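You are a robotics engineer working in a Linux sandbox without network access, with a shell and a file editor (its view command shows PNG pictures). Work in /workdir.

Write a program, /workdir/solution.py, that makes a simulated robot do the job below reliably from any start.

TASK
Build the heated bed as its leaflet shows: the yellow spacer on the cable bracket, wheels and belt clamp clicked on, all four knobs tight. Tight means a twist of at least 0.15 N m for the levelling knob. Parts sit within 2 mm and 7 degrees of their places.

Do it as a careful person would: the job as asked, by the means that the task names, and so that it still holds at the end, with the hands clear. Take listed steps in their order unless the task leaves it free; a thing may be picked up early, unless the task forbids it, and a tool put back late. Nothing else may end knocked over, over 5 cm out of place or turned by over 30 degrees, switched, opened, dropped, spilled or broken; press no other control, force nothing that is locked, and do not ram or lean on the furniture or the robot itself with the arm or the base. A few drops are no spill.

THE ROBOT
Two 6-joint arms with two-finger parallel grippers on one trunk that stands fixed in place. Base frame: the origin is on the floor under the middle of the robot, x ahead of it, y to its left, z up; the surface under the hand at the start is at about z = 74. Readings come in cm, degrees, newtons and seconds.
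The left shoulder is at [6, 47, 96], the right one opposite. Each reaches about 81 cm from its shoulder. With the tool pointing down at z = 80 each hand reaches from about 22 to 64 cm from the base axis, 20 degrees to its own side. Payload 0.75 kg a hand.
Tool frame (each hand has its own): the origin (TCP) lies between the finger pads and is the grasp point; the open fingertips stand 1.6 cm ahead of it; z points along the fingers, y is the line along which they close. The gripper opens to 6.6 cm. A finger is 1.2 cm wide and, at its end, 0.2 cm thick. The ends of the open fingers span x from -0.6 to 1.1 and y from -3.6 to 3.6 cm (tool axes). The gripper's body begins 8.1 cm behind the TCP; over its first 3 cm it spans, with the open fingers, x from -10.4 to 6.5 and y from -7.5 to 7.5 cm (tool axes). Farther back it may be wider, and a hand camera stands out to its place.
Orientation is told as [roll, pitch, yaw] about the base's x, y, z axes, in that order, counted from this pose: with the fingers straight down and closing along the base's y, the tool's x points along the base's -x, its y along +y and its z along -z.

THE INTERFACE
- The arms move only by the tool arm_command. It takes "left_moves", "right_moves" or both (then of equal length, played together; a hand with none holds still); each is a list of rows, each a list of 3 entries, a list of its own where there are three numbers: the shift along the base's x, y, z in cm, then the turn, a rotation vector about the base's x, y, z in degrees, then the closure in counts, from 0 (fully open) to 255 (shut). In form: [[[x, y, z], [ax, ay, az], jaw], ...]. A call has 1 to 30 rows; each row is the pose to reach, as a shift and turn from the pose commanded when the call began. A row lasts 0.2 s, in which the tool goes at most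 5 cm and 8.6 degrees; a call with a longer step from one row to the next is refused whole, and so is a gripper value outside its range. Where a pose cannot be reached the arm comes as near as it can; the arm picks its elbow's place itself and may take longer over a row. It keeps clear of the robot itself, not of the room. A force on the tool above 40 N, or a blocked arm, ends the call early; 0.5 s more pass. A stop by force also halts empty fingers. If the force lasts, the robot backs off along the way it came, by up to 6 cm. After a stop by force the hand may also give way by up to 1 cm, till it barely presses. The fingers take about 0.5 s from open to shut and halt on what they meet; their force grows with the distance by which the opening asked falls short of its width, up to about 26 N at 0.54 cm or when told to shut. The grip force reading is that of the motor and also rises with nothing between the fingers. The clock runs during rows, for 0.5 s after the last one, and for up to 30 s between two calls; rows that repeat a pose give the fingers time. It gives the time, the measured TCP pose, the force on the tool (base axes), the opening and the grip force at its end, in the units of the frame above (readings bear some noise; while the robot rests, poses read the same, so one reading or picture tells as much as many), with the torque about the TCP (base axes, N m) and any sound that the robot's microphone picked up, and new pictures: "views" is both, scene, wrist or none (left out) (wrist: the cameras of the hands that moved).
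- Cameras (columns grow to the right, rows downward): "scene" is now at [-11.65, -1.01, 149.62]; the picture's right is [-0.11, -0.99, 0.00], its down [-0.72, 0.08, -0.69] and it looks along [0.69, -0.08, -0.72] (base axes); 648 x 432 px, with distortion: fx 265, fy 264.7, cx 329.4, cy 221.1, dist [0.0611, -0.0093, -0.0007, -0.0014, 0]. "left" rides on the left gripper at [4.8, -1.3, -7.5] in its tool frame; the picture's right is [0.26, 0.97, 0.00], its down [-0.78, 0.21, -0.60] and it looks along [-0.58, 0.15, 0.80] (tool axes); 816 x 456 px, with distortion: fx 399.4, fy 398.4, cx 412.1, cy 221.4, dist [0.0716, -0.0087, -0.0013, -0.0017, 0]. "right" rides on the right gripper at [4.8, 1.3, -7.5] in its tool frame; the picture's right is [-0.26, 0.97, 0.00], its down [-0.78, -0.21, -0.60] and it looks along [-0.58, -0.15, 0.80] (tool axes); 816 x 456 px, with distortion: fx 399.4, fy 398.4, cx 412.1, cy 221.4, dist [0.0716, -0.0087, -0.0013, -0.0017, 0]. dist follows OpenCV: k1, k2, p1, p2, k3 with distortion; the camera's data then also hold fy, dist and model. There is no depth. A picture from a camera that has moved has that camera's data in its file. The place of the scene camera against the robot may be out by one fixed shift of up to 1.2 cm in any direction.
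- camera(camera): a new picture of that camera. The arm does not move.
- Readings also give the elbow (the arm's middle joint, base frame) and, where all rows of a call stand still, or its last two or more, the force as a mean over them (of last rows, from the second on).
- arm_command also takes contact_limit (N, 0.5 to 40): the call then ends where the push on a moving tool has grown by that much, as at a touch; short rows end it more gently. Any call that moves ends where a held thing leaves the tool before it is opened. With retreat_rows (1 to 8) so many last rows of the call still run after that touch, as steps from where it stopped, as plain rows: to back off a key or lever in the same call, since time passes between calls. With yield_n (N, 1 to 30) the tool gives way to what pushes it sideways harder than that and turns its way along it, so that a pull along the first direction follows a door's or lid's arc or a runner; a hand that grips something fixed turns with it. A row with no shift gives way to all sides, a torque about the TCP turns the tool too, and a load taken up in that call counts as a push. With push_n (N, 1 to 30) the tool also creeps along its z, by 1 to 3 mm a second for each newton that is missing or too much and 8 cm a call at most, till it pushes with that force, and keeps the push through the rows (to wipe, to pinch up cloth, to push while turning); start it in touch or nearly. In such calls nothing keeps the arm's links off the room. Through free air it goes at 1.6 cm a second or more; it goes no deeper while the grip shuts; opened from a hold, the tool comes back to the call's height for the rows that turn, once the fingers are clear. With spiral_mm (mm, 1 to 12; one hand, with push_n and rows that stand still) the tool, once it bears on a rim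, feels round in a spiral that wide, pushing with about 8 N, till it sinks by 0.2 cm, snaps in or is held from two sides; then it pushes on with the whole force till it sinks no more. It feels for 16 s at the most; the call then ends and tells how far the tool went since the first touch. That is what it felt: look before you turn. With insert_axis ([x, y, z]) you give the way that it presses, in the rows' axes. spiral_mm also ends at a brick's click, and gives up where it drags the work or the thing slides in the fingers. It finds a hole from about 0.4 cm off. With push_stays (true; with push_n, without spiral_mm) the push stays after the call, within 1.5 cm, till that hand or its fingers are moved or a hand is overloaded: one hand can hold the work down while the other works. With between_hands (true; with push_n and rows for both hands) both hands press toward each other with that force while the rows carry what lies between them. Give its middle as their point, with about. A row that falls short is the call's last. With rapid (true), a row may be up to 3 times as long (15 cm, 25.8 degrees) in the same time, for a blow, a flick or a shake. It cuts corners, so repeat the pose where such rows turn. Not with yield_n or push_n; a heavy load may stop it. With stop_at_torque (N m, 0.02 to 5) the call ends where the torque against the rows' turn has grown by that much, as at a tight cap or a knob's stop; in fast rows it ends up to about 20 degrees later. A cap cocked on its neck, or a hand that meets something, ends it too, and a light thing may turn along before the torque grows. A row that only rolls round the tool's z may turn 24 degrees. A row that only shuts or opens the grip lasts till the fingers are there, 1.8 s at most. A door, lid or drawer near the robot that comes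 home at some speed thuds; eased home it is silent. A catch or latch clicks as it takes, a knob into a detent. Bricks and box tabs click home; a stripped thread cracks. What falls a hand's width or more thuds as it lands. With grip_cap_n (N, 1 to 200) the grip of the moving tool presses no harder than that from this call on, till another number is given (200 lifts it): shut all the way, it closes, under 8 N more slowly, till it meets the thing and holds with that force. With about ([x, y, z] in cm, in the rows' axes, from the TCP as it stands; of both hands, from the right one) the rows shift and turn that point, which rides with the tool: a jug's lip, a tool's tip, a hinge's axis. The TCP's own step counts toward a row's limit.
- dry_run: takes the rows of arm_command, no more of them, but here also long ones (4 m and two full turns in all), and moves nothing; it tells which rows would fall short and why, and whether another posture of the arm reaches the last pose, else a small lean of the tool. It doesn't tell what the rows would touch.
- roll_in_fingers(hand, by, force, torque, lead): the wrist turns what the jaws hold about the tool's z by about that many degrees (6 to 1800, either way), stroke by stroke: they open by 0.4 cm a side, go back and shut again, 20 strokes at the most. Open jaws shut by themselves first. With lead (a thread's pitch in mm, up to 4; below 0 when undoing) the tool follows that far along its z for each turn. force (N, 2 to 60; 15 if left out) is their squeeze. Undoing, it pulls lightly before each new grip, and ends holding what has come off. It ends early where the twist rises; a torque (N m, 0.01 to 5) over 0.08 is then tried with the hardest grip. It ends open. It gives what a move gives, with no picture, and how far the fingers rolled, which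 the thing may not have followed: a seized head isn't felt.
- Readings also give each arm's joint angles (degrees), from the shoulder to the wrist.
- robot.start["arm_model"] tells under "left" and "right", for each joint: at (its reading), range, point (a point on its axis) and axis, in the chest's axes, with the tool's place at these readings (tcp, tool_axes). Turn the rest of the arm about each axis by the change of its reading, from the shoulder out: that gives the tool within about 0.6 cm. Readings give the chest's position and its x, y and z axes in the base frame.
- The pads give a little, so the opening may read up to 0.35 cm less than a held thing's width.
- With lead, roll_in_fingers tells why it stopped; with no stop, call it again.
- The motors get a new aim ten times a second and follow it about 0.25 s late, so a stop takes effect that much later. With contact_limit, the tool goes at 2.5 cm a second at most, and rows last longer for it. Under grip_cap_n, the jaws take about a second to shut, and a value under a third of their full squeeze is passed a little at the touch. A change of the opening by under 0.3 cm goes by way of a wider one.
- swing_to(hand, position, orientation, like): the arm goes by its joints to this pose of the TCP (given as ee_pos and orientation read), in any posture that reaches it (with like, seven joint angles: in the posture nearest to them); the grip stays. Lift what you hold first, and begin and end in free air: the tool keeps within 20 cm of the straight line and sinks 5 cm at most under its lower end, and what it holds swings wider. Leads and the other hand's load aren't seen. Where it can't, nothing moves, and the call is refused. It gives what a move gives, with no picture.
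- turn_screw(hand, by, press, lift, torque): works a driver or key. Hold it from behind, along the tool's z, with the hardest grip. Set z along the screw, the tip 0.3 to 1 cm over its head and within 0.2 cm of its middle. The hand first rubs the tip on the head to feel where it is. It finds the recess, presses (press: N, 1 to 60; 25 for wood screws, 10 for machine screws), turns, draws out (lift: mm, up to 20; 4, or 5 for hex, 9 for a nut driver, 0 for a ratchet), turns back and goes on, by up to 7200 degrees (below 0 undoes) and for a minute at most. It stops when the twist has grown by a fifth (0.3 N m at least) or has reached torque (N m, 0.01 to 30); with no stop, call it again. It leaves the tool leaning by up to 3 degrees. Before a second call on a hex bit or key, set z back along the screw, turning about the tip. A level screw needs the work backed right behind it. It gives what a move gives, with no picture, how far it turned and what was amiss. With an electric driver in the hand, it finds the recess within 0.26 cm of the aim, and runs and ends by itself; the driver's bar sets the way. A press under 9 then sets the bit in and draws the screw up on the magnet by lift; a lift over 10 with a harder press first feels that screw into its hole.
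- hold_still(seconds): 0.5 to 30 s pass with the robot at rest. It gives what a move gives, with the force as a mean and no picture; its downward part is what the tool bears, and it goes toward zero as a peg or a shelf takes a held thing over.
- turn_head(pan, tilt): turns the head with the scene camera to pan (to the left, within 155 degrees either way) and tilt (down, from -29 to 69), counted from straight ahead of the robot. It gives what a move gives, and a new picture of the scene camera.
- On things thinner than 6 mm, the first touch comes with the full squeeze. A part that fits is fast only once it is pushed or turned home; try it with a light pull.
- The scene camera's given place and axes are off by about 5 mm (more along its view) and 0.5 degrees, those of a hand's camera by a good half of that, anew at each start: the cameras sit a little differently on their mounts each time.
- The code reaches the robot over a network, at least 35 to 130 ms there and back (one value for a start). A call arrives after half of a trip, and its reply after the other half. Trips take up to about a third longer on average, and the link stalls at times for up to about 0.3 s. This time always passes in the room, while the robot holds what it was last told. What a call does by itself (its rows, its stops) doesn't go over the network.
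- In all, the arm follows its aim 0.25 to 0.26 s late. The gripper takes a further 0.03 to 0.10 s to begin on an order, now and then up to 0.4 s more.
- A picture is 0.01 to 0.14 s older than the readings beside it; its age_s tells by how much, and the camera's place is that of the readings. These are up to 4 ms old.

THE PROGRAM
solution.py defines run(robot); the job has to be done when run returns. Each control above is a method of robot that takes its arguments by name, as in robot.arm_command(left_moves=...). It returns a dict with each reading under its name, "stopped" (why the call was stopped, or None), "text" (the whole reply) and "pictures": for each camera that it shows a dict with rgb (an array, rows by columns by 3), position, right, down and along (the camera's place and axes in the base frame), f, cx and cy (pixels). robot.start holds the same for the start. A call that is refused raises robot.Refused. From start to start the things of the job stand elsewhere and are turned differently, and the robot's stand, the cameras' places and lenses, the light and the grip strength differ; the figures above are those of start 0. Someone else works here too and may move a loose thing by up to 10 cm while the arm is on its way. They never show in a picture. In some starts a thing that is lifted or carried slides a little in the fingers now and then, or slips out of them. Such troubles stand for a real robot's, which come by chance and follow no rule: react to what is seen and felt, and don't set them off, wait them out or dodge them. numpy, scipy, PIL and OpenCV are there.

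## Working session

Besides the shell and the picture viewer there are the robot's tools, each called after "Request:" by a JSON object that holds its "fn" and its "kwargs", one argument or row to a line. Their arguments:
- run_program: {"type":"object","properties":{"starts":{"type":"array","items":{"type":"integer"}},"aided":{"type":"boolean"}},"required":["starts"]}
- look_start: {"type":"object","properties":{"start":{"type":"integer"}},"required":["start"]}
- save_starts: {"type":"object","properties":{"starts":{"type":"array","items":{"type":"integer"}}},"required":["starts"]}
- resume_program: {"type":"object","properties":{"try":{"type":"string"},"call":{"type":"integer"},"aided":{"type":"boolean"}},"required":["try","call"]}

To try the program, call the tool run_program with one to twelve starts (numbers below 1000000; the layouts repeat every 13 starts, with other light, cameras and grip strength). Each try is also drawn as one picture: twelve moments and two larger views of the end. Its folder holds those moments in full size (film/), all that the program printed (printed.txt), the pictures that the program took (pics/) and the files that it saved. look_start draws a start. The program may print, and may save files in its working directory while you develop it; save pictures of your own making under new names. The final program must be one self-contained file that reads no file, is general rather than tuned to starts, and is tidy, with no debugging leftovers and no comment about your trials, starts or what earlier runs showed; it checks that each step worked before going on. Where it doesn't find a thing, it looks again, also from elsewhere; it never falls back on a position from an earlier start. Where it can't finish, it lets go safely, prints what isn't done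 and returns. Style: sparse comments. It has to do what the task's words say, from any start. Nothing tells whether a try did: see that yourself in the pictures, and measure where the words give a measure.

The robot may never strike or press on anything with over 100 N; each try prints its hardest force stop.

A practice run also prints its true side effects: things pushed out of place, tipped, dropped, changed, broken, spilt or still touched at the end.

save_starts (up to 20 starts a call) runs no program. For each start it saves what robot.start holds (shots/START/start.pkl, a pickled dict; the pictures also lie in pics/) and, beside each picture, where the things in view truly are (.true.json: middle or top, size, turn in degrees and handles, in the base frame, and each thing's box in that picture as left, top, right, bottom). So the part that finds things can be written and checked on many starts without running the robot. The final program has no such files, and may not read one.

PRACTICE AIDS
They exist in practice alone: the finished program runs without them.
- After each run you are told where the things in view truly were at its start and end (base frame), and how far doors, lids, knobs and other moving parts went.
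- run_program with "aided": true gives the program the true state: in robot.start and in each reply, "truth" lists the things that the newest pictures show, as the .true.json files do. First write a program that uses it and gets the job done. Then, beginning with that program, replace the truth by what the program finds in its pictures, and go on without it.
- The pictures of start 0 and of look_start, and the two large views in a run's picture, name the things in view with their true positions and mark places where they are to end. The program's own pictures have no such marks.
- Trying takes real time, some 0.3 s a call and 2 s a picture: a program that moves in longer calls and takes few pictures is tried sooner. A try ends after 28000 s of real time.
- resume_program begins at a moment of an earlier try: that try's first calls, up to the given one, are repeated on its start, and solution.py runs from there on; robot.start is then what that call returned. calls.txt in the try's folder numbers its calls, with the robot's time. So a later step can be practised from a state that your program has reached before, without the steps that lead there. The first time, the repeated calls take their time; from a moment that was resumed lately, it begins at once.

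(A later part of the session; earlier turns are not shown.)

```bash
cd /workdir; cat src/s1_geom.py src/s2_shape.py src/s3_parts.py
```

```text
"""Assembles the heated bed: bracket, spacers, carriage, wheels, belt clamp, knobs.

Units are cm and degrees. Poses are 4x4 matrices in the base frame.
"""
import copy
import itertools

import cv2
import numpy as np
from scipy.optimize import least_squares
from scipy.spatial import ConvexHull
from scipy.spatial.transform import Rotation

# ---------------------------------------------------------------- geometry

UP = np.array([0.0, 0.0, 1.0])
TOOL_DOWN = np.diag([-1.0, 1.0, -1.0])
norm = np.linalg.norm
inv = np.linalg.inv


def turn(vector):
    return cv2.Rodrigues(np.radians(np.asarray(vector, float)))[0]


def turn_of(R):
    return Rotation.from_matrix(R).as_rotvec(degrees=True)


def rot_y(angle):
    c, s = np.cos(np.radians(angle)), np.sin(np.radians(angle))
    return np.array([[c, 0, s], [0, 1, 0], [-s, 0, c]])


def rot_z(angle):
    c, s = np.cos(np.radians(angle)), np.sin(np.radians(angle))
    return np.array([[c, -s, 0], [s, c, 0], [0, 0, 1]])


def pose(position=(0, 0, 0), R=None):
    T = np.eye(4)
    T[:3, 3] = position
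    if R is not None:
        T[:3, :3] = R
    return T


def flat(x, y, z, yaw=0.0):
    return pose((x, y, z), rot_z(yaw))


def apply(T, points):
    return np.asarray(points, float) @ T[:3, :3].T + T[:3, 3]


def shifted(T, shift):
    return pose(T[:3, 3] + shift, T[:3, :3])


def nudged(T, delta):
    """T shifted by delta[:3] and turned about its own origin by delta[3:]."""
    return pose(T[:3, 3] + delta[:3], turn(delta[3:]) @ T[:3, :3])


def difference(A, B):
    return np.r_[A[:3, 3] - B[:3, 3], turn_of(A[:3, :3] @ B[:3, :3].T)]


def heading(v):
    return float(np.degrees(np.arctan2(v[1], v[0])))


def yaw_of(T):
    return heading(T[:3, 0])


def tilt_of(T):
    return float(np.degrees(np.arccos(np.clip(T[2, 2], -1, 1))))


def wrap(angle, period=360.0):
    return (angle + period / 2) % period - period / 2


def unit(v):
    return v / np.maximum(norm(v, axis=-1, keepdims=True), 1e-9)


def onto(a, b):
    """The least rotation that takes direction a to direction b."""
    axis = np.cross(a, b)
    return turn(unit(axis) * np.degrees(np.arctan2(norm(axis), a @ b)))


# ---------------------------------------------------------------- kinematics

UPPER_ARM, FOREARM, HAND, ELBOW_OFFSET = 30.59, 30.0, 19.975, 11.22
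REACH = 59.6
TABLE, CRUISE = 74.0, 83.0


def shoulder(side):
    """side is 1 for the right arm and -1 for the left one."""
    return np.array([6.0, -47.0 * side, 96.0])


def chain(side, q):
    """Tool pose, and a point on each joint's axis with that axis."""
    base = shoulder(side)
    A = rot_z(side * q[0])
    elbow = base + (A @ rot_y(q[1] + ELBOW_OFFSET))[:, 2] * UPPER_ARM
    B = A @ rot_y(q[1] + q[2])
    wrist = elbow + B[:, 2] * FOREARM
    C = B @ rot_z(side * q[3])
    R = C @ rot_y(q[4]) @ rot_z(side * q[5])
    points = np.array([base, base, elbow, wrist, wrist, wrist])
    axes = np.array([side * UP, A[:, 1], A[:, 1], side * B[:, 2], C[:, 1], side * R[:, 2]])
    return pose(wrist + R[:, 2] * HAND, R), points, axes


def forward(side, q):
    return chain(side, q)[0]


def stretch(side, T):
    return norm(T[:3, 3] - T[:3, 2] * HAND - shoulder(side))


def joints(side, T):
    w = T[:3, 3] - T[:3, 2] * HAND - shoulder(side)
    d = np.clip(norm(w), 1.0, UPPER_ARM + FOREARM - 1e-3)
    bend = np.degrees(np.arccos((d * d - UPPER_ARM ** 2 - FOREARM ** 2) / (2 * UPPER_ARM * FOREARM)))
    rise = np.degrees(np.arccos(w[2] / norm(w))
                      - np.arccos((d * d + UPPER_ARM ** 2 - FOREARM ** 2) / (2 * UPPER_ARM * d)))
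    W = (rot_z(heading(w)) @ rot_y(rise + bend)).T @ T[:3, :3]
    return np.array([side * heading(w), rise - ELBOW_OFFSET, bend + ELBOW_OFFSET, side * heading(W[:, 2]),
                     np.degrees(np.arccos(W[2, 2])), side * heading([-W[2, 0], W[2, 1]])])


# ---------------------------------------------------------------- shapes

def hull_planes(points):
    planes = ConvexHull(np.asarray(points, float)).equations
    return planes[np.unique(planes.round(4), axis=0, return_index=True)[1]]


def circle(centre, radius, count, start=0.0, sweep=360.0):
    closed = abs(sweep) >= 360
    a = np.radians(start + np.linspace(0, sweep, count, endpoint=not closed))
    return np.c_[centre[0] + radius * np.cos(a), centre[1] + radius * np.sin(a)]


def rectangle(x0, x1, y0, y1):
    return np.array([[x0, y0], [x1, y0], [x1, y1], [x0, y1]], float)


def rounded(before, centre, radius, after):
    """The outline from one corner round a disc, anticlockwise, to another corner."""
    first, last = (heading(p - centre) + sign * np.degrees(np.arccos(radius / norm(p - centre)))
                   for p, sign in ((np.array(before), 1), (np.array(after), -1)))
    return np.vstack([before, circle(centre, radius, 9, first, (last - first) % 360), after])


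class Shape:
    """Edge samples that a camera can match, and convex solids that hide them.

    A sample holds: point (3), tangent (3), lighter side (1 left of the tangent seen from
    above, -1 right, 0 unknown), and whether it is fine detail. A colour is a hue and a saturation.
    """

    def __init__(self, colour=None):
        self.colour = colour
        self.samples = np.zeros((0, 8))
        self.rods = []
        self.corners, self.solids = [], []

    def solid(self, corners):
        self.corners.append(np.asarray(corners, float))
        self.solids.append(hull_planes(corners))

    def add(self, points, tangents, light=0, fine=False):
        rows = np.zeros((len(points), 8))
        rows[:, :3], rows[:, 3:6], rows[:, 6], rows[:, 7] = points, tangents, light, fine
        self.samples = np.vstack([self.samples, rows])

    def line(self, a, b, count, **kind):
        a, b = np.asarray(a, float), np.asarray(b, float)
        self.add(a + np.outer((np.arange(count) + 0.5) / count, b - a), unit(b - a), **kind)

    def loop(self, corners, z, count, closed=True, **kind):
        corners = np.c_[corners, np.full(len(corners), z)]
        for k in range(len(corners) - (not closed)):
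            self.line(corners[k], corners[(k + 1) % len(corners)], count, **kind)

    def ring(self, centre, radius, z, count, start=0.0, sweep=360.0, **kind):
        rim = circle(centre, radius, count, start, sweep)
        out = unit(rim - centre)
        self.add(np.c_[rim, np.full(count, z)], np.c_[-out[:, 1], out[:, 0], np.zeros(count)], **kind)

    def block(self, corners, z0, z1):
        self.solid([(x, y, z) for x, y in corners for z in (z0, z1)])

    def box(self, corners, z0, z1, count, **kind):
        self.block(corners, z0, z1)
        self.loop(corners, z0, count, **kind)
        self.loop(corners, z1, count, **kind)
        for x, y in corners:
            self.line((x, y, z0), (x, y, z1), max(2, count // 2), **kind)

    def rod(self, centre, radius, z0, z1, count, fine=False):
        self.block(circle(centre, radius, 20), z0, z1)
        self.rods.append((centre[0], centre[1], radius, z0, z1, count, fine))

    def joined(self, other, T):
        """This shape with another one that stands upright on it at T."""
        both = Shape()
        rows = other.samples.copy()
        rows[:, :3], rows[:, 3:6] = apply(T, rows[:, :3]), rows[:, 3:6] @ T[:3, :3].T
        both.samples = np.vstack([self.samples, rows])
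        both.rods = self.rods + [(*apply(T, (x, y, 0))[:2], radius, z0 + T[2, 3], z1 + T[2, 3], count, fine)
                                 for x, y, radius, z0, z1, count, fine in other.rods]
        both.corners = self.corners + [apply(T, corners) for corners in other.corners]
        both.solids = self.solids + [planes @ inv(T) for planes in other.solids]
        return both

    def seen_from(self, eye):
        """All samples, with the two outlines that each rod has from the eye."""
        rows = [self.samples]
        for x, y, radius, z0, z1, count, fine in self.rods:
            away = np.array([eye[0] - x, eye[1] - y])
            half = np.degrees(np.arccos(min(1.0, radius / max(norm(away), 1e-6))))
            for px, py in circle((x, y), radius, 2, heading(away) - half, 2 * half):
                row = np.tile([px, py, 0, 0, 0, 1, 0, fine], (count, 1))
                row[:, 2] = z0 + (z1 - z0) * (np.arange(count) + 0.5) / count
                rows.append(row)
        return np.vstack(rows)


def hidden(eye, points, solids, margin):
    """Which points have one of the solids, grown by the margin, between them and the eye."""
    rays = points - eye
    covered = np.zeros(len(points), bool)
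    for planes in solids:
        rate = rays @ planes[:, :3].T
        gap = margin - planes[:, :3] @ eye - planes[:, 3]
        along = gap / np.where(np.abs(rate) < 1e-9, 1e-9, rate)
        enter = np.where(rate <= -1e-9, along, 0.0).max(axis=1)
        leave = np.where(rate > -1e-9, along, 1.0).min(axis=1)
        covered |= (enter < leave) & (enter < 1)
    return covered


# ---------------------------------------------------------------- the kit and the gripper

PLATE_HALF, PLATE_TOP, SCREW_TOP = 11.75, 0.3, 3.6
SCREWS = np.array([(-8.5, 8.5), (8.5, 8.5), (8.5, -8.5), (-8.5, -8.5)])
STUDS = np.array([(-3.1, 4.0), (3.1, 4.0), (3.1, -4.0), (-3.1, -4.0)])
CARRIAGE_TOP, STUD_SHOULDER, STUD_TOP, PIN_TOP = 0.4, 1.1, 2.1, 1.1
FINGERTIP, PAD_MIDDLE, OPEN = 1.6, 0.35, 6.6


def plate_shape():
    """Its y axis points to the edge with the connector, which stands beside the first screw."""
    shape = Shape()
    outline = rectangle(-PLATE_HALF, PLATE_HALF, -PLATE_HALF, PLATE_HALF)
    shape.block(outline, 0, PLATE_TOP)
    shape.loop(outline, PLATE_TOP, 64, light=-1)
    for screw in SCREWS:
        shape.rod(screw, 0.195, PLATE_TOP + 0.1, SCREW_TOP - 0.1, 12)
    connector = rectangle(-6.6, -5.0, 9.12, 10.12)
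    shape.box(connector, PLATE_TOP, 0.92, 4, fine=True)
    shape.block(connector, 0.92, 1.12)
    lanes = np.linspace(7.084, -7.042, 25)
    for k, y in enumerate(lanes):
        for sign in (1, -1):
            shape.line((-9.8, y - 0.15 * sign, PLATE_TOP), (9.8, y - 0.15 * sign, PLATE_TOP), 12,
                       light=sign, fine=True)
        if k < 24:
            end = (-1) ** k
            shape.line((10.5 * end, lanes[k + 1], PLATE_TOP), (10.5 * end, y, PLATE_TOP), 3, light=end, fine=True)
            shape.line((10.2 * end, lanes[k + 1], PLATE_TOP), (10.2 * end, y, PLATE_TOP), 1, light=-end, fine=True)
    return shape


def carriage_shape():
    """The two pins stand on its y axis."""
    shape = Shape()
    arm = rounded((4.798, 3.104), SCREWS[1], 1.196, (3.893, 5.598))
    mirrors = np.sign(SCREWS)
    shape.block(np.vstack([arm[[0, -1]] * mirror for mirror in mirrors]), 0, CARRIAGE_TOP)
    for mirror, screw, stud in zip(mirrors, SCREWS, STUDS):
        shape.block(arm * mirror, 0, CARRIAGE_TOP)
        shape.loop(arm[:2] * mirror, CARRIAGE_TOP, 12, closed=False)
        shape.loop(arm[1:-1] * mirror, CARRIAGE_TOP, 1, closed=False)
        shape.loop(arm[-2:] * mirror, CARRIAGE_TOP, 12, closed=False)
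        shape.ring(screw, 0.25, CARRIAGE_TOP, 8, fine=True)
        shape.box(circle(stud, 0.52, 6, 30), CARRIAGE_TOP, STUD_SHOULDER, 2, fine=True)
        shape.rod(stud, 0.25, STUD_SHOULDER, STUD_TOP - 0.2, 4, fine=True)
        shape.ring(stud, 0.15, STUD_TOP, 6, fine=True)
    for sign in (1, -1):
        shape.loop(arm[0] * [[sign, 1], [sign, -1]], CARRIAGE_TOP, 20, closed=False)
        shape.loop(arm[-1] * [[1, sign], [-1, sign]], CARRIAGE_TOP, 24, closed=False)
        shape.rod((0, 1.1 * sign), 0.15, CARRIAGE_TOP, PIN_TOP - 0.1, 3, fine=True)
        shape.ring((0, 1.1 * sign), 0.1, PIN_TOP, 5, fine=True)
    return shape


def bracket_shape():
    """Its origin is the hole; mounted, its axes are those of the plate."""
    shape = Shape((-141, 0.48))
    outline = np.vstack([rounded((1.4, 2.1), np.zeros(2), 1.0, (4.0, 0.1)), (4.0, 2.1)])
    shape.block(outline, 0, 0.3)
    shape.block(rectangle(1.6, 3.8, 2.1, 4.8), 0, 0.3)
    for z in (0, 0.3):
        shape.loop(outline[:2], z, 6, closed=False)
        shape.loop(outline[1:-2], z, 1, closed=False)
        shape.loop(outline[-3:], z, 7, closed=False)
        shape.line((2.0, 4.8, z), (3.4, 4.8, z), 3)
    shape.ring((0, 0), 0.225, 0.3, 10, fine=True)
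    shape.loop(rectangle(1.86, 3.55, 0.55, 1.64), 0.3, 4)
    for x in (1.6, 3.4):
        shape.box(rectangle(x, x + 0.4, 2.2, 4.8), 0, 1.4, 3)
    return shape


def spacer_shape(height, colour):
    shape = Shape(colour)
    shape.rod((0, 0), 0.785, 0, height, 7)
    shape.ring((0, 0), 0.78, 0.04, 28)
    shape.ring((0, 0), 0.785, height - 0.01, 28)
    shape.ring((0, 0), 0.225, height - 0.01, 12, fine=True, light=-1)
    return shape


def wheel_shape():
    shape = Shape()
    shape.rod((0, 0), 1.19, 0.21, 0.79, 3)
    shape.block(circle((0, 0), 0.98, 20), 0, 1.0)
    for radius, z in ((0.98, 0), (1.19, 0.21), (1.19, 0.79), (0.98, 1.0)):
        shape.ring((0, 0), radius, z, 24, fine=radius < 1)
    shape.ring((0, 0), 0.757, 1.0, 32, light=1)
    shape.ring((0, 0), 0.29, 1.0, 12, fine=True, light=-1)
    return shape


def clamp_shape():
    shape = Shape((122, 0.33))
    shape.box(rectangle(-0.7, 0.7, -1.8, 1.8), 0, 0.8, 5)
    for x in (-0.7, 0.13):
        shape.box(rectangle(x, x + 0.57, -1.8, 1.8), 0.8, 1.4, 5)
    return shape


def knob_shape():
    shape = Shape((3, 0.6))
    lobes = circle((0, 0), 2.25 + 0.13 * np.cos(np.arange(48) * np.pi / 2), 48)
    shape.loop(lobes, 1.4, 2)
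    shape.loop(lobes, 0.3, 1)
    for first in (0, 4):
        shape.block(lobes[(np.arange(48) + 1 - first) % 8 < 3], 0.3, 1.4)
    shape.block(circle((0, 0), 0.9, 12), 0, 0.3)
    shape.ring((0, 0), 0.395, 1.4, 16, fine=True)
    shape.ring((0, 0), 0.235, 1.4, 12, fine=True, light=-1)
    return shape


def finger_shape(width):
    wedge = ([(x, y, FINGERTIP) for x in (-0.08, 0.82) for y in (0, 0.2)]
             + [(x, y, -3.6) for x in (-2.05, 2.0) for y in (0.5, 2.2)])
    root = [(x, y, z) for x, z in ((2, -3.5), (-2.05, -3.5), (2.85, -4.5), (3.2, -5.5), (3, -6.8), (-3.3, -6.8))
            for y in (0.5 if x < 0 else 0.75, 2.3)]
    shape = Shape()
    for sign in (1, -1):
        for points in (wedge, root):
            shape.solid([(x, sign * (y + width / 2), z) for x, y, z in points])
    return shape


def gripper_points(closed, opened):
    """Points on the fingers as they go from one opening to the other, and on the gripper's body."""
    fingers = [(0.37 + u * (0.45 + back * (0.23 if u > 0 else 0.38)), sign * y, FINGERTIP - back)
               for back in np.r_[np.arange(0, 3, 0.3), np.arange(3, 8.5, 0.7)]
               for u in np.linspace(-1, 1, 5) for sign in (1, -1)
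               for y in np.linspace(closed / 2, opened / 2 + min(0.2 + 0.39 * back, 2.3), 6)]
    body = [(x, y, z) for x in np.linspace(-10.4, 6.5, 22) for y in np.linspace(-7.5, 7.5, 20)
            for z in (-8.1, -9.5, -11, -13) if z == -8.1 or x in (-10.4, 6.5) or abs(y) == 7.5]
    camera = [(x, y, -7.0) for x in (3.5, 4.5, 5.5, 6.5) for y in np.linspace(-3.5, 3.5, 9)]
    return np.array(fingers + body + camera)


class Kind:
    """A sort of part.

    It is gripped at the grip point, which lies at the height of the fingertips, by a tool that faces one of the
    headings; all are given in the part's frame. It looks the same after a turn by the period (0: any turn).
    """

    def __init__(self, name, shape, count, width, period, headings, grip=(0, 0, 0.45), pinch=PAD_MIDDLE, lean=15):
        self.name, self.shape, self.count, self.width, self.period = name, shape, count, width, period
        self.headings, self.grip, self.pinch, self.lean = headings, np.array(grip, float), pinch, lean
        self.corners = np.vstack(shape.corners)
        self.height = self.corners[:, 2].max()
        self.middle = (self.corners.min(axis=0) + self.corners.max(axis=0)) / 2
        self.radius = norm((self.corners - self.middle)[:, :2], axis=1).max()

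    def hold(self, facing, lean):
        """The tool's pose in the part's frame."""
        R = rot_z(facing) @ rot_y(-lean) @ TOOL_DOWN
        rise = 0.4 * np.cos(np.radians(lean)) + 0.35 * abs(np.sin(np.radians(lean)))
        return pose(self.grip + rise * UP - R @ [self.pinch, 0, FINGERTIP - 0.4], R)


PLATE = plate_shape()
ALL_ROUND = range(0, 360, 15)
BRACKET = Kind("bracket", bracket_shape(), 1, 2.2, 360, (90, 270), grip=(2.7, 3.3, 0.45))
SHORT_SPACER = Kind("yellow spacer", spacer_shape(1.5, (47, 0.6)), 1, 1.6, 0, ALL_ROUND)
TALL_SPACER = Kind("orange spacer", spacer_shape(1.8, (16, 0.6)), 3, 1.6, 0, ALL_ROUND)
CARRIAGE = Kind("carriage", carriage_shape(), 1, 2.5, 180, (0, 180), grip=(0, 0, CARRIAGE_TOP + 0.15), lean=0)
WHEEL = Kind("wheel", wheel_shape(), 4, 2.35, 0, ALL_ROUND, grip=(0, 0, 0.35))
CLAMP = Kind("belt clamp", clamp_shape(), 1, 1.4, 180, (90, 270))
KNOB = Kind("knob", knob_shape(), 4, 4.65, 30, range(15, 360, 30), pinch=0.05, lean=0)
KINDS = (BRACKET, SHORT_SPACER, TALL_SPACER, CARRIAGE, WHEEL, CLAMP, KNOB)
```

```bash
cd /workdir; cat src/s4_vision.py
```

```text
# ---------------------------------------------------------------- pictures

class View:
    """An undistorted picture, the camera's pose, and the solids known to stand in its way."""

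    def __init__(self, picture, camera=None, screens=()):
        rgb = np.asarray(picture["rgb"])[:, :, :3].astype(np.float32) / 255
        self.K = np.array([[picture["f"], 0, picture["cx"]],
                           [0, picture.get("fy", picture["f"]), picture["cy"]], [0, 0, 1]])
        self.size = rgb.shape[1], rgb.shape[0]
        dist = np.asarray(picture.get("dist", np.zeros(5)), float)
        u, v = cv2.initUndistortRectifyMap(self.K, dist, None, self.K, self.size, cv2.CV_32FC1)
        self.rgb = np.clip(cv2.remap(rgb, u, v, cv2.INTER_CUBIC, borderMode=cv2.BORDER_REPLICATE), 0, 1)
        self.valid = (u > 2) & (v > 2) & (u < self.size[0] - 3) & (v < self.size[1] - 3)
        self.lab = cv2.GaussianBlur(cv2.cvtColor(self.rgb, cv2.COLOR_RGB2Lab), (0, 0), 0.7)
        self.camera = stated_pose(picture) if camera is None else camera
        self.screens = list(screens)
        self.slopes, self.tints, self.outlines = {}, {}, False

    @property
    def eye(self):
        return self.camera[:3, 3]

    def local(self, points):
        return (points - self.eye) @ self.camera[:3, :3]

    def project(self, points):
        p = self.local(np.asarray(points, float))
        return p[..., :2] / np.maximum(p[..., 2:], 0.5) * self.K[[0, 1], [0, 1]] + self.K[:2, 2]

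    def cast(self, pixels, z):
        """Where the rays through these pixels meet the level z."""
        p = (np.asarray(pixels, float) - self.K[:2, 2]) / self.K[[0, 1], [0, 1]]
        rays = np.concatenate([p, np.ones_like(p[..., :1])], axis=-1) @ self.camera[:3, :3].T
        return self.eye + rays * (z - self.eye[2]) / np.minimum(rays[..., 2:], -1e-3)

    def within(self, pixels):
        u, v = np.moveaxis(np.rint(pixels).astype(int), -1, 0)
        inside = (u >= 0) & (v >= 0) & (u < self.size[0]) & (v < self.size[1])
        return inside & self.valid[v * inside, u * inside]

    def shows(self, points, others=()):
        points = np.atleast_2d(np.asarray(points, float))
        clear = self.within(self.project(points)) & (self.local(points)[:, 2] > 1)
        for shape, T, margin in [*self.screens, *others]:
            back = inv(T)
            clear[clear] = ~hidden(apply(back, self.eye), apply(back, points[clear]), shape.solids, margin)
        return clear

    def chroma(self):
        """Hue and saturation as a complex number for each pixel, with the colour cast taken out."""
        if None not in self.tints:
            rgb = cv2.GaussianBlur(self.rgb, (0, 0), 0.7)
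            some = rgb[::4, ::4].reshape(-1, 3)
            grey = some[(np.ptp(some, axis=1) < 0.22 * some.max(axis=1)) & (some.max(axis=1) > 0.25)]
            if len(grey) > 200:
                rgb = rgb * np.median(grey.mean(axis=1, keepdims=True) / grey, axis=0)
            self.tints[None] = rgb @ np.exp(2j * np.pi / 3 * np.arange(3)).astype(np.complex64) / (rgb.max(axis=2) + 0.08)
        return self.tints[None]

    def tint(self, colour):
        """How much each pixel has of the colour, from 0 to 1."""
        if colour not in self.tints:
            share = self.chroma() * np.complex64(np.exp(-1j * np.radians(colour[0])) / colour[1])
            self.tints[colour] = np.clip(1.6 * (share.real - 1.5 * np.abs(share.imag)) - 0.2, 0, 1)
        return self.tints[colour]

    def tinted(self, shape):
        """The view in which a coloured shape is matched by its outline alone."""
        if shape.colour is None:
            return self
        view = copy.copy(self)
        view.lab, view.slopes, view.outlines = self.tint(shape.colour)[..., None] * np.float32([30, 0, 0]), {}, True
        return view

    def slope(self, blur):
        """Colour gradients, scaled so that a step gives about its height."""
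        if blur not in self.slopes:
            soft = cv2.GaussianBlur(self.lab, (0, 0), blur) * float(1.25 * np.hypot(blur, 1.0))
            self.slopes[blur] = np.stack([cv2.Sobel(soft, cv2.CV_32F, 1, 0, ksize=1),
                                          cv2.Sobel(soft, cv2.CV_32F, 0, 1, ksize=1)], axis=2)
        return self.slopes[blur]


def stated_pose(picture):
    axes = np.array([picture["right"], picture["down"], picture["along"]], float).T
    u, _, vt = np.linalg.svd(axes)
    return pose(picture["position"], u @ vt)


def sample(image, pixels):
    pixels = pixels.astype(np.float32)
    return cv2.remap(image, pixels[..., 0], pixels[..., 1], cv2.INTER_LINEAR, borderMode=cv2.BORDER_REPLICATE)


def edges_in(view, shape, T, others=(), fine=True):
    """The shape's visible samples: rows of its table, points, pixels, normals and lighter sides."""
    eye = apply(inv(T), view.eye)
    rows = shape.seen_from(eye)
    index = np.flatnonzero(fine | (rows[:, 7] == 0))
    index = index[view.shows(apply(T, rows[index, :3]), others)]
    index = index[~hidden(eye, rows[index, :3], shape.solids, -0.02)]
    points = apply(T, rows[index, :3])
    pixels = view.project(points)
    along = view.project(points + 0.01 * rows[index, 3:6] @ T[:3, :3].T) - pixels
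    normals = unit(np.c_[along[:, 1], -along[:, 0]])
    light = rows[index, 6]
    if not view.outlines:
        return index, points, pixels, normals, light
    ahead, behind = (hidden(eye, apply(inv(T), view.cast(pixels + step * normals, T[2, 3] - 4)), shape.solids, 0)
                     for step in (1.5, -1.5))
    return [column[ahead != behind] for column in (index, points, pixels, normals, ahead * 2.0 - 1)]


def strength(change, light):
    """How well a colour change across an edge fits it, from 0 to 1."""
    height = np.where(light == 0, norm(change, axis=-1), np.maximum(change[..., 0] * light, 0))
    return height ** 2 / (height ** 2 + 4.0 ** 2), height


def edge_peaks(view, pixels, normals, light, span):
    """Offsets along each normal at which the picture has an edge, and how clear each one is."""
    steps = np.arange(-span - 1, span + 1.01, 0.5)
    line = pixels[:, None] + steps[None, :, None] * normals[:, None]
    side = normals[:, None, ::-1] * [1, -1]
    profile = sum(sample(view.lab, line + k * side) for k in (-1.5, 0, 1.5)) / 3
    clear, height = strength(3.0 * (profile[:, 2:] - profile[:, :-2]), light[:, None])
    before, here, after = height[:, :-2], height[:, 1:-1], height[:, 2:]
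    peak = (here > before) & (here >= after) & (here > 1.2)
    offsets = steps[2:-2] + 0.25 * (before - after) / np.minimum(before - 2 * here + after, -1e-6) * peak
    return offsets, peak * clear[:, 1:-1] * np.sqrt(here / np.maximum(height.max(axis=1, keepdims=True), 1e-6))


def nearest_peak(offsets, clear, expected, width):
    score = clear * np.exp(-0.5 * ((offsets - expected[:, None]) / width) ** 2)
    best = score.argmax(axis=1)
    rows = np.arange(len(best))
    return offsets[rows, best], score[rows, best]


def pixel_rates(view, points, normals, pivot):
    """Pixels moved along the normals per cm of shift and per degree of turn about the pivot."""
    p = view.local(points)
    n = normals * view.K[[0, 1], [0, 1]] / p[:, 2:]
    push = np.c_[n, -(n * p[:, :2]).sum(axis=1) / p[:, 2]] @ view.camera[:3, :3].T
    return np.c_[push, np.radians(np.cross(points - pivot, push))]


def belief(shift, angle, axes=None):
    """Information matrix of a pose known to within these spreads along and about the axes."""
    frame = np.kron(np.eye(2), np.eye(3) if axes is None else axes)
    spread = np.r_[np.broadcast_to(shift, 3), np.broadcast_to(angle, 3)]
    return frame @ np.diag(spread ** -2.0) @ frame.T


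class Fit:
    """A fitted pose, the share of the visible edges that match, and what the picture adds to the prior."""

    def __init__(self, T, match=0.0, count=0, information=np.zeros((6, 6))):
        self.T, self.match, self.count, self.information = T, match, count, information


def fit(view, shape, T, prior, mean=None, spans=(6, 3, 2, 2), others=()):
    """Moves the shape from T until its edges lie on those of the picture."""
    mean = T if mean is None else mean
    for span in spans:
        _, points, pixels, normals, light = edges_in(view, shape, T, others, fine=span <= 3)
        if len(points) < 8:
            return Fit(T)
        offsets, clear = edge_peaks(view, pixels, normals, light, span + 1)
        rates = pixel_rates(view, points, normals, T[:3, 3])
        away, delta = difference(T, mean), np.zeros(6)
        for width in span * np.array([0.8, 0.6, 0.5, 0.4, 0.4]):
            found, weight = nearest_peak(offsets, clear, rates @ delta, width)
            scale = 1 / (0.15 * span) ** 2 / (1 + weight.sum() / 12)
            information = scale * (rates.T * weight) @ rates
            delta = np.linalg.solve(information + prior, scale * (rates.T * weight) @ found - prior @ away)
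        T = nudged(T, delta)
    return Fit(T, float(weight.mean()), len(points), information)


def sweep(view, shape, starts, shifts, blur, others=(), fine=False, most=160):
    """Scores every start pose under every shift; returns (score, pose) of each start's best, best first."""
    slope, best = view.slope(blur), []
    for T in starts:
        _, points, _, normals, light = edges_in(view, shape, T, others, fine)
        if len(points) < 8:
            continue
        some = np.linspace(0, len(points) - 1, min(most, len(points))).astype(int)
        pixels = view.project(points[some][None] + shifts[:, None])
        inside = view.within(pixels)
        u, v = np.moveaxis(np.rint(pixels).astype(int), -1, 0) * inside
        g, n = slope[v, u], normals[some].astype(np.float32)
        across = g[:, :, 0] * n[:, :1] + g[:, :, 1] * n[:, 1:]
        along = norm(g[:, :, 0] * n[:, 1:] - g[:, :, 1] * n[:, :1], axis=-1)
        height = np.maximum(strength(across, light[some])[1] - along, 0)
        score = (inside * height / (height + 10.0)).mean(axis=1)
        best.append((float(score.max()), shifted(T, shifts[score.argmax()])))
    return sorted(best, key=lambda item: -item[0])


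def grid(radius, step, axes=np.eye(3)[:2]):
    ticks = np.arange(-int(radius / step), int(radius / step) + 1) * step
    flat_grid = np.array(list(itertools.product(ticks, ticks)))
    return flat_grid[norm(flat_grid, axis=1) <= radius + 1e-6] @ axes


def search(view, shape, starts, shifts, blur, prior, mean=None, others=()):
    """The best fit from the first start pose or from the best place of a sweep."""
    rough = view.tinted(shape)
    swept = [T for _, T in sweep(rough, shape, starts, shifts, blur, others)[:1]]
    tries = [(starts[0], (3, 2, 2))] + [(T, (2.5 * blur + 3, 4, 3, 2, 2)) for T in starts[:1] + swept]
    best = max((fit(rough, shape, T, prior, mean, spans, others) for T, spans in tries), key=lambda found: found.match)
    if rough is not view and best.count:
        sharp = fit(view, shape, best.T, prior, mean, (2, 1.5, 1.5), others)
        best.T, best.count = sharp.T, sharp.count
    return best
```

```bash
cd /workdir; cat src/s5_arm.py
```

```text
# ---------------------------------------------------------------- arms

class Trouble(Exception):
    pass


class Link:
    """The robot and its latest readings."""

    def __init__(self, robot):
        self.robot, self.reply = robot, robot.start

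    def call(self, name, **arguments):
        try:
            reply = getattr(self.robot, name)(**arguments)
        except self.robot.Refused as refusal:
            raise Trouble(f"{name} was refused: {refusal}") from None
        self.reply = {**self.reply, "stopped": None, **reply}
        return reply


class Arm:
    """Works in true poses: the calibration links them to the motors' readings, the lag model to the commands."""

    FRICTION = np.array([0.25, 0.62, 0.45, 0.15, 0.15, 0.33])
    SOFTNESS = np.array([0, 0.00216, 0.00252, 0.055, 0.0155, 0])
    LOW = TABLE + 3.5
    LOWEST = np.array([-170, -100, 20, -120, 8, -168])
    HIGHEST = np.array([170, 66, 172, 120, 122, 168])

    def __init__(self, link, name):
        self.link, self.name, self.side = link, name, 1 if name == "right" else -1
        self.stated_mount = inv(self.reading()) @ stated_pose(link.robot.start["pictures"][name])
        self.calibrate(np.zeros(15))
        self.doubt = 0.5
        self.load = None
        self.way = np.ones(6)
        self.learnt, self.habits = np.zeros((2, 6)), np.zeros((2, 6))
        self.aim = forward(self.side, self.motors() - self.sag(self.motors()))
        self.jaw = 0

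    def calibrate(self, values):
        self.calibration = values
        self.offsets, self.base = values[:6], pose(values[12:15])
        self.mount = nudged(self.stated_mount, values[6:12])

    def read(self, key):
        return np.array(self.link.reply[f"{self.name}_{key}"], float)

    def reading(self):
        R = Rotation.from_euler("xyz", self.read("orientation"), degrees=True).as_matrix()
        return pose(self.read("ee_pos"), R @ TOOL_DOWN)

    def motors(self):
        return joints(self.side, self.reading())

    def tool_at(self, q):
        return self.base @ forward(self.side, q + self.offsets)

    @property
    def tool(self):
        return self.tool_at(self.motors())

    @property
    def width(self):
        return float(self.read("width"))

    def solve(self, T):
        q = joints(self.side, inv(self.base) @ T) - self.offsets
        q[5] = wrap(q[5])
        return q

    def reaches(self, T, limit=REACH):
        q = self.solve(T)
        return (stretch(self.side, inv(self.base) @ T) < limit
                and bool(np.all((q > self.LOWEST) & (q < self.HIGHEST))))

    def posed(self, point, roll=0.0, lean=0.0):
        """Tool at the point, leaning away from the shoulder, rolled from where the camera is on the near side."""
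        return pose(point, rot_z(heading(point - shoulder(self.side))) @ rot_y(-lean) @ rot_z(roll) @ TOOL_DOWN)

    def sag(self, q):
        T, points, axes = chain(self.side, q)
        weights = np.where(np.arange(6)[:, None] < 3, points[3], T[:3, 3])
        levers = (axes * np.cross(weights - points, -UP)).sum(axis=1)
        return levers * [0, 0.021, 0.025, 0.05, 0.02, 0]

    def lag(self, q, way):
        """How far the joints stay from their command while they slide this way."""
        return self.sag(q) - self.FRICTION * way + self.learnt[(way > 0).astype(int), np.arange(6)]

    def rows(self, commands):
        """Joint commands as poses that are no further apart than a row may go."""
        last, poses = joints(self.side, self.aim), []
        for q in commands:
            step = difference(forward(self.side, q), forward(self.side, last))
            count = int(max(norm(step[:3]) / 4.3, norm(step[3:]) / 7.8)) + 1
            poses += [forward(self.side, last + (q - last) * (k + 1) / count) for k in range(count)]
            last = q
        return poses

    def relative(self, poses):
        steps = [difference(T, self.aim) for T in poses]
        return [[step[:3].tolist(), step[3:].tolist(), int(self.jaw)] for step in steps]

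    def send(self, commands, **options):
        """Plays joint commands; returns why the arm stopped early, if it did."""
        poses = self.rows(commands)
        for k in range(0, len(poses), 21):
            part = poses[k:k + 21]
            reply = self.link.call("arm_command", **{f"{self.name}_moves": self.relative(part)}, **options)
            self.aim = part[-1]
            if reply["stopped"]:
                self.forget_aim()
                return reply["stopped"]
        return None

    def forget_aim(self):
        q = self.motors()
        self.aim = forward(self.side, q - self.sag(q))

    def line(self, start, end, step):
        """Joint poses on a straight line; the wrist rolls evenly."""
        A, B = self.tool_at(start), self.tool_at(end)
        count = int(max(norm(B[:3, 3] - A[:3, 3]) / step, np.abs(end - start)[3:].max() / 7.0)) + 1
        path = []
        for s in np.arange(1, count + 1) / count:
            axis = unit(A[:3, 2] * (1 - s) + B[:3, 2] * s)
            q = self.solve(pose(A[:3, 3] * (1 - s) + B[:3, 3] * s, onto(A[:3, 2], axis) @ A[:3, :3]))
            q[5] = start[5] * (1 - s) + end[5] * s
            path.append(q)
        return path

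    def plan(self, targets, step):
        """Commands that take the tool through the targets, and the way each joint slides last."""
        last, way = self.motors(), self.way.copy()
        turned, commands = last.copy(), []
        for target in targets:
            end = self.solve(target)
            for q in self.line(last, end, step):
                way = np.where((q - turned) * way < -0.12, -way, way)
                turned = np.where((q - turned) * way > 0, q, turned)
                commands.append(q - self.lag(q, way))
            last = end
        return commands, way

    def move(self, *targets, step=3.5, rest=1, **options):
        commands, way = self.plan(targets, step)
        before = self.motors()
        stopped = self.send(commands + commands[-1:] * rest, **options)
        self.way = way
        if not stopped:
            error = self.motors() - self.solve(targets[-1])
            slid = np.abs(self.motors() - before) > 2.0
            self.learnt[(way > 0).astype(int), np.arange(6)] += 0.3 * np.clip(error, -0.5, 0.5) * slid
        return stopped

    def land(self, T, trim, shaken, sink=0.0, rise=2.5):
        """Comes down on T, always in the same manner, so that friction acts alike each time.

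        Near the table, where the elbow would hardly move, the stroke slants outward. The shaken joints, which
        the stroke doesn't move, are first slid into place from one side.
        """
        q = self.solve(T)
        low = T[2, 3] < self.LOW
        back = UP - 0.22 * low * unit((T[:3, 3] - shoulder(self.side)) * [1, 1, 0])
        self.way = np.array([1.0, 1, -1 if low else 1, 1, -1, 1])
        end = forward(self.side, q + trim - self.lag(q, self.way * [0, 1, 1, 1, 1, 1]))
        heights = [*np.arange(rise, 0.2 - sink, -0.5), -sink]
        top, *stroke = [joints(self.side, shifted(end, z * back)) for z in heights]
        shake = 1.4 * shaken * np.array([1, 0, 0, 1, 0, 1])
        before = [top, top - shake, top - shake, top - shake / 2, top, top] if shake.any() else [top] * 3
        return self.send(before + stroke + stroke[-1:])

    def correction(self, T, point, tolerance):
        """How many tolerances a point of the tool is off, and the change of the fewest joints that mends that."""
        _, points, axes = chain(self.side, self.motors() + self.offsets)
        miss = difference(self.tool @ pose(point), T @ pose(point)) / tolerance
        rates = np.c_[np.radians(np.cross(axes, apply(self.tool, point) - points)), axes].T / tolerance[:, None]
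        for more in ([], [3], [5], [3, 5], [0, 3, 5]):
            used, change = [1, 2, 4, *more], np.zeros(6)
            normal = rates[:, used].T @ rates[:, used] + 0.3 * np.eye(len(used))
            change[used] = np.linalg.solve(normal, -rates[:, used].T @ miss)
            if norm(miss + rates @ change) < 0.7:
                break
        return norm(miss), change

    def settle(self, T, point, tolerance, tries=5, trim=None, rise=2.5):
        """Lands on T until the point is within the tolerance; returns the joints' trim.

        A trim that is given has just led to where the arm stands.
        """
        fresh, habit = trim is None, self.habits[int(T[2, 3] < self.LOW)]
        shaken, trim = np.array([0, 0, 0, 1, 0, 1]) * fresh, habit.copy() if fresh else trim
        for attempt in range(tries):
            if attempt or fresh:
                self.land(T, trim, shaken, rise=rise)
            miss, change = self.correction(T, point, np.asarray(tolerance))
            if fresh and not attempt:
                habit += 0.4 * np.clip(change, -0.4, 0.4) * [0, 1, 1, 0, 1, 0]
            say('   land', difference(self.tool @ pose(point), T @ pose(point)), round(miss, 1), change)
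            if miss < 1 or attempt == tries - 1:
                break
            shaken, trim = change != 0, trim + 0.8 * change
        return trim

    def press(self, start, force):
        """Bears straight down with about this force on what the tool touches under the joint command start."""
        T, points, axes = chain(self.side, self.motors())
        give = self.SOFTNESS * (axes * np.cross(T[:3, 3] - points, -UP)).sum(axis=1)
        now = joints(self.side, self.aim)
        return self.send([now + (start + force * give - now) * s for s in (0.25, 0.5, 0.75, 1, 1, 1)])

    def set_jaw(self, width):
        self.jaw = int(round(255 * np.clip(1 - width / OPEN, 0, 1)))

    def grip(self, width, **options):
        self.set_jaw(width)
        self.link.call("arm_command", **{f"{self.name}_moves": self.relative([self.aim] * 3)}, **options)

    def allowed(self, T):
        """Whether the arm can come down to T without meeting the robot itself."""
        path = [shifted(T, max(2.0, CRUISE - T[2, 3]) * UP), T]
        commands = self.line(self.motors(), self.solve(path[0]), 12.0)[1::3] + [self.solve(P) for P in path]
        poses = [forward(self.side, q - self.sag(q)) for q in commands]
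        return "fall short" not in self.link.call("dry_run", **{f"{self.name}_moves": self.relative(poses)})["text"]

    def travel(self, T):
        """Goes to T over everything that lies on the table."""
        ends = [self.tool, T]
        if norm((ends[0] - T)[:2, 3]) < 1.0 and norm(difference(*ends)[3:]) < 10:
            return self.move(T)
        return self.move(*[shifted(P, (CRUISE - P[2, 3]) * UP) for P in ends if P[2, 3] < CRUISE], T)

    def look(self):
        picture = self.link.call("camera", camera=self.name)["pictures"][self.name]
        return View(picture, self.tool @ self.mount, [(finger_shape(self.width), self.tool, self.doubt)])

    def viewing(self, point, distance, roll=0.0, lean=0.0, above=0.15):
        """A reachable tool pose from which the camera sees the point ahead of the fingers."""
        sight = self.mount[:3, 3] + distance * unit(self.mount[:3, 2] - above * self.mount[:3, 1])
        for more in range(0, 60, 3):
            T = self.posed(np.asarray(point, float), roll, lean + more)
            T = shifted(T, -T[:3, :3] @ sight)
            if self.reaches(T):
                return T
        return None
```

```bash
cd /workdir; cat src/s6_calib.py src/s7_world.py
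```

```text
# ---------------------------------------------------------------- calibration

CALIBRATION_SPREAD = np.r_[1.5, 0.4, 0.4, 3, 3, 3, [0.4] * 3, [0.4] * 3, 0.3, 0.3, 0.15]


def plate_in_scene(view):
    starts = [flat(x, y, TABLE, yaw) for x in (30, 42, 54) for y in (-12, 0, 12) for yaw in range(0, 90, 6)]
    found = sweep(view, PLATE, starts, grid(8.5, 0.7), 2.0, most=64)
    return fit(view, PLATE, found[0][1], belief([3, 3, 0.5], [0.5, 0.5, 10]), spans=(5, 4, 4)) if found else Fit(None)


def by_connector(view, T):
    """The plate's pose turned by quarters until the white connector is in its place, or None."""
    top = [(x, y, 0.95) for x in np.linspace(-6.35, -5.25, 6) for y in (9.35, 9.62, 9.9)]
    beside = [(x, y, PLATE_TOP) for x in (-4.0, -3.4, -2.8) for y in (9.0, 10.2)]
    for yaw in range(0, 360, 90):
        P = T @ flat(0, 0, 0, yaw)
        points = apply(P, top + beside)
        light = sample(view.lab[..., 0], view.project(points)[None])[0]
        contrast = np.percentile(light[:len(top)], 30) - np.median(light[len(top):])
        if view.shows(points).all() and contrast > 16:
            return P
    return None


def fit_plate(view, tool, guess, spread):
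    """The plate near the guess, seen from a hand whose wrist may be off by the spread, in degrees."""
    wrist = tool @ pose((0, 0, -HAND))
    tilts = grid(spread, 2.0, np.eye(2))
    starts = [wrist @ pose(R=turn([*tilt, roll])) @ inv(wrist) @ guess
              for tilt in tilts for roll in np.linspace(-0.8, 0.8, 3 + 2 * (spread > 4)) * spread]
    prior, best = belief(1 + spread / 4, 1 + spread / 2), Fit(guess)
    for _, T in sweep(view, PLATE, starts, grid(1.6, 0.32), 3.0, most=80)[:8]:
        found = fit(view, PLATE, T, prior, guess, (8, 5, 4, 3, 2, 2, 1.5))
        best = max(best, found, key=lambda item: item.match)
        if best.match > 0.6:
            break
    return best


def solve_calibration(arms, sights, plate):
    """Joint offsets, camera mounts and base shifts that bring all sights of the plate together."""
    def residuals(x):
        T = nudged(plate, np.r_[x[0], x[1], 0, 0, 0, x[2]])
        errors = [x[:3] / 3]
        for k, arm in enumerate(arms):
            arm.calibrate(x[3 + 15 * k:18 + 15 * k])
            errors.append(arm.calibration / CALIBRATION_SPREAD)
        for arm, q, seen, weight in sights:
            errors.append(weight @ difference(inv(arm.tool_at(q) @ arm.mount) @ T, seen))
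        return np.concatenate(errors)

    start = np.concatenate([np.zeros(3)] + [arm.calibration for arm in arms])
    x = least_squares(residuals, start, loss="soft_l1", f_scale=1.5, max_nfev=25).x
    errors = norm(residuals(x)[len(x):].reshape(-1, 6), axis=1)
    return nudged(plate, np.r_[x[0], x[1], 0, 0, 0, x[2]]), errors


def sight_of(arm, view, found):
    spread = inv(found.information + belief(2, 5)) + np.diag(np.square([0.02] * 3 + [0.08] * 3))
    frame = np.kron(np.eye(2), view.camera[:3, :3].T)
    weight = np.linalg.cholesky(inv(frame @ spread @ frame.T)).T
    return arm, arm.motors(), inv(view.camera) @ found.T, weight


# ---------------------------------------------------------------- the table

CELL, MAP_CORNER, MAP_SIZE = 0.2, np.array([10.0, -65.0]), (400, 650)


def cells(points):
    index = np.rint((np.asarray(points)[..., :2] - MAP_CORNER) / CELL).astype(np.int32)
    return np.clip(index, 0, np.array(MAP_SIZE, np.int32) - 1)


def on_map(layer, points):
    index = cells(points)
    return layer[index[..., 0], index[..., 1]]


def grown(layer, margin):
    size = 2 * int(round(margin / CELL)) + 1
    return cv2.dilate(layer, cv2.getStructuringElement(cv2.MORPH_ELLIPSE, (size, size)))


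def relief(things):
    """The height of the things over each cell of the table, 0 where there is none."""
    heights = np.zeros(MAP_SIZE, np.float32)
    solids = [apply(thing.T, corners) for thing in things for corners in thing.shape.corners]
    for corners in sorted(solids, key=lambda c: c[:, 2].max()):
        cv2.fillConvexPoly(heights, cv2.convexHull(cells(corners)[:, ::-1].copy()), float(corners[:, 2].max()))
    return heights


class Thing:
    def __init__(self, kind, T, shape=None):
        self.kind, self.T, self.shape = kind, T, shape or kind.shape

    @property
    def middle(self):
        return apply(self.T, self.kind.middle)


class Room:
    """Tells how well a gripper fits between the things."""

    MARGINS = (0.2, 0.5, 1.0)

    def __init__(self, things):
        heights = relief(things)
        self.layers = [grown(heights, margin) for margin in self.MARGINS]

    def space(self, points):
        """0 where the points would hit something, up to 3 where they stay well clear."""
        return sum(bool(np.all(points[:, 2] > on_map(layer, points) + 0.08)) for layer in self.layers)


class Seat:
    """A part's place on the bed, and how far above it the part first meets its peg."""

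    def __init__(self, name, kind, T, entry):
        self.name, self.kind, self.T, self.entry = name, kind, T, entry
        self.filled = False

    def turns(self):
        period = self.kind.period or 15
        return [self.T @ flat(0, 0, 0, yaw) for yaw in range(0, 360, period)]


def leaflet_steps():
    deck = PLATE_TOP + TALL_SPACER.height

    def on_screw(name, kind, k, z):
        return Seat(name, kind, flat(*SCREWS[k], z), SCREW_TOP - z)

    return [
        [on_screw("the bracket", BRACKET, 0, PLATE_TOP)],
        [on_screw("the yellow spacer", SHORT_SPACER, 0, deck - SHORT_SPACER.height)]
        + [on_screw(f"orange spacer {k}", TALL_SPACER, k, PLATE_TOP) for k in (1, 2, 3)],
        [Seat("the carriage", CARRIAGE, flat(0, 0, deck), SCREW_TOP - deck)],
        [Seat(f"wheel {k + 1}", WHEEL, flat(*STUDS[k], deck + STUD_SHOULDER), STUD_TOP - STUD_SHOULDER)
         for k in range(4)],
        [Seat("the belt clamp", CLAMP, flat(0, 0, deck + CARRIAGE_TOP), PIN_TOP - CARRIAGE_TOP)],
        [on_screw(f"knob {k + 1}", KNOB, k, deck + CARRIAGE_TOP) for k in range(4)],
    ]
```

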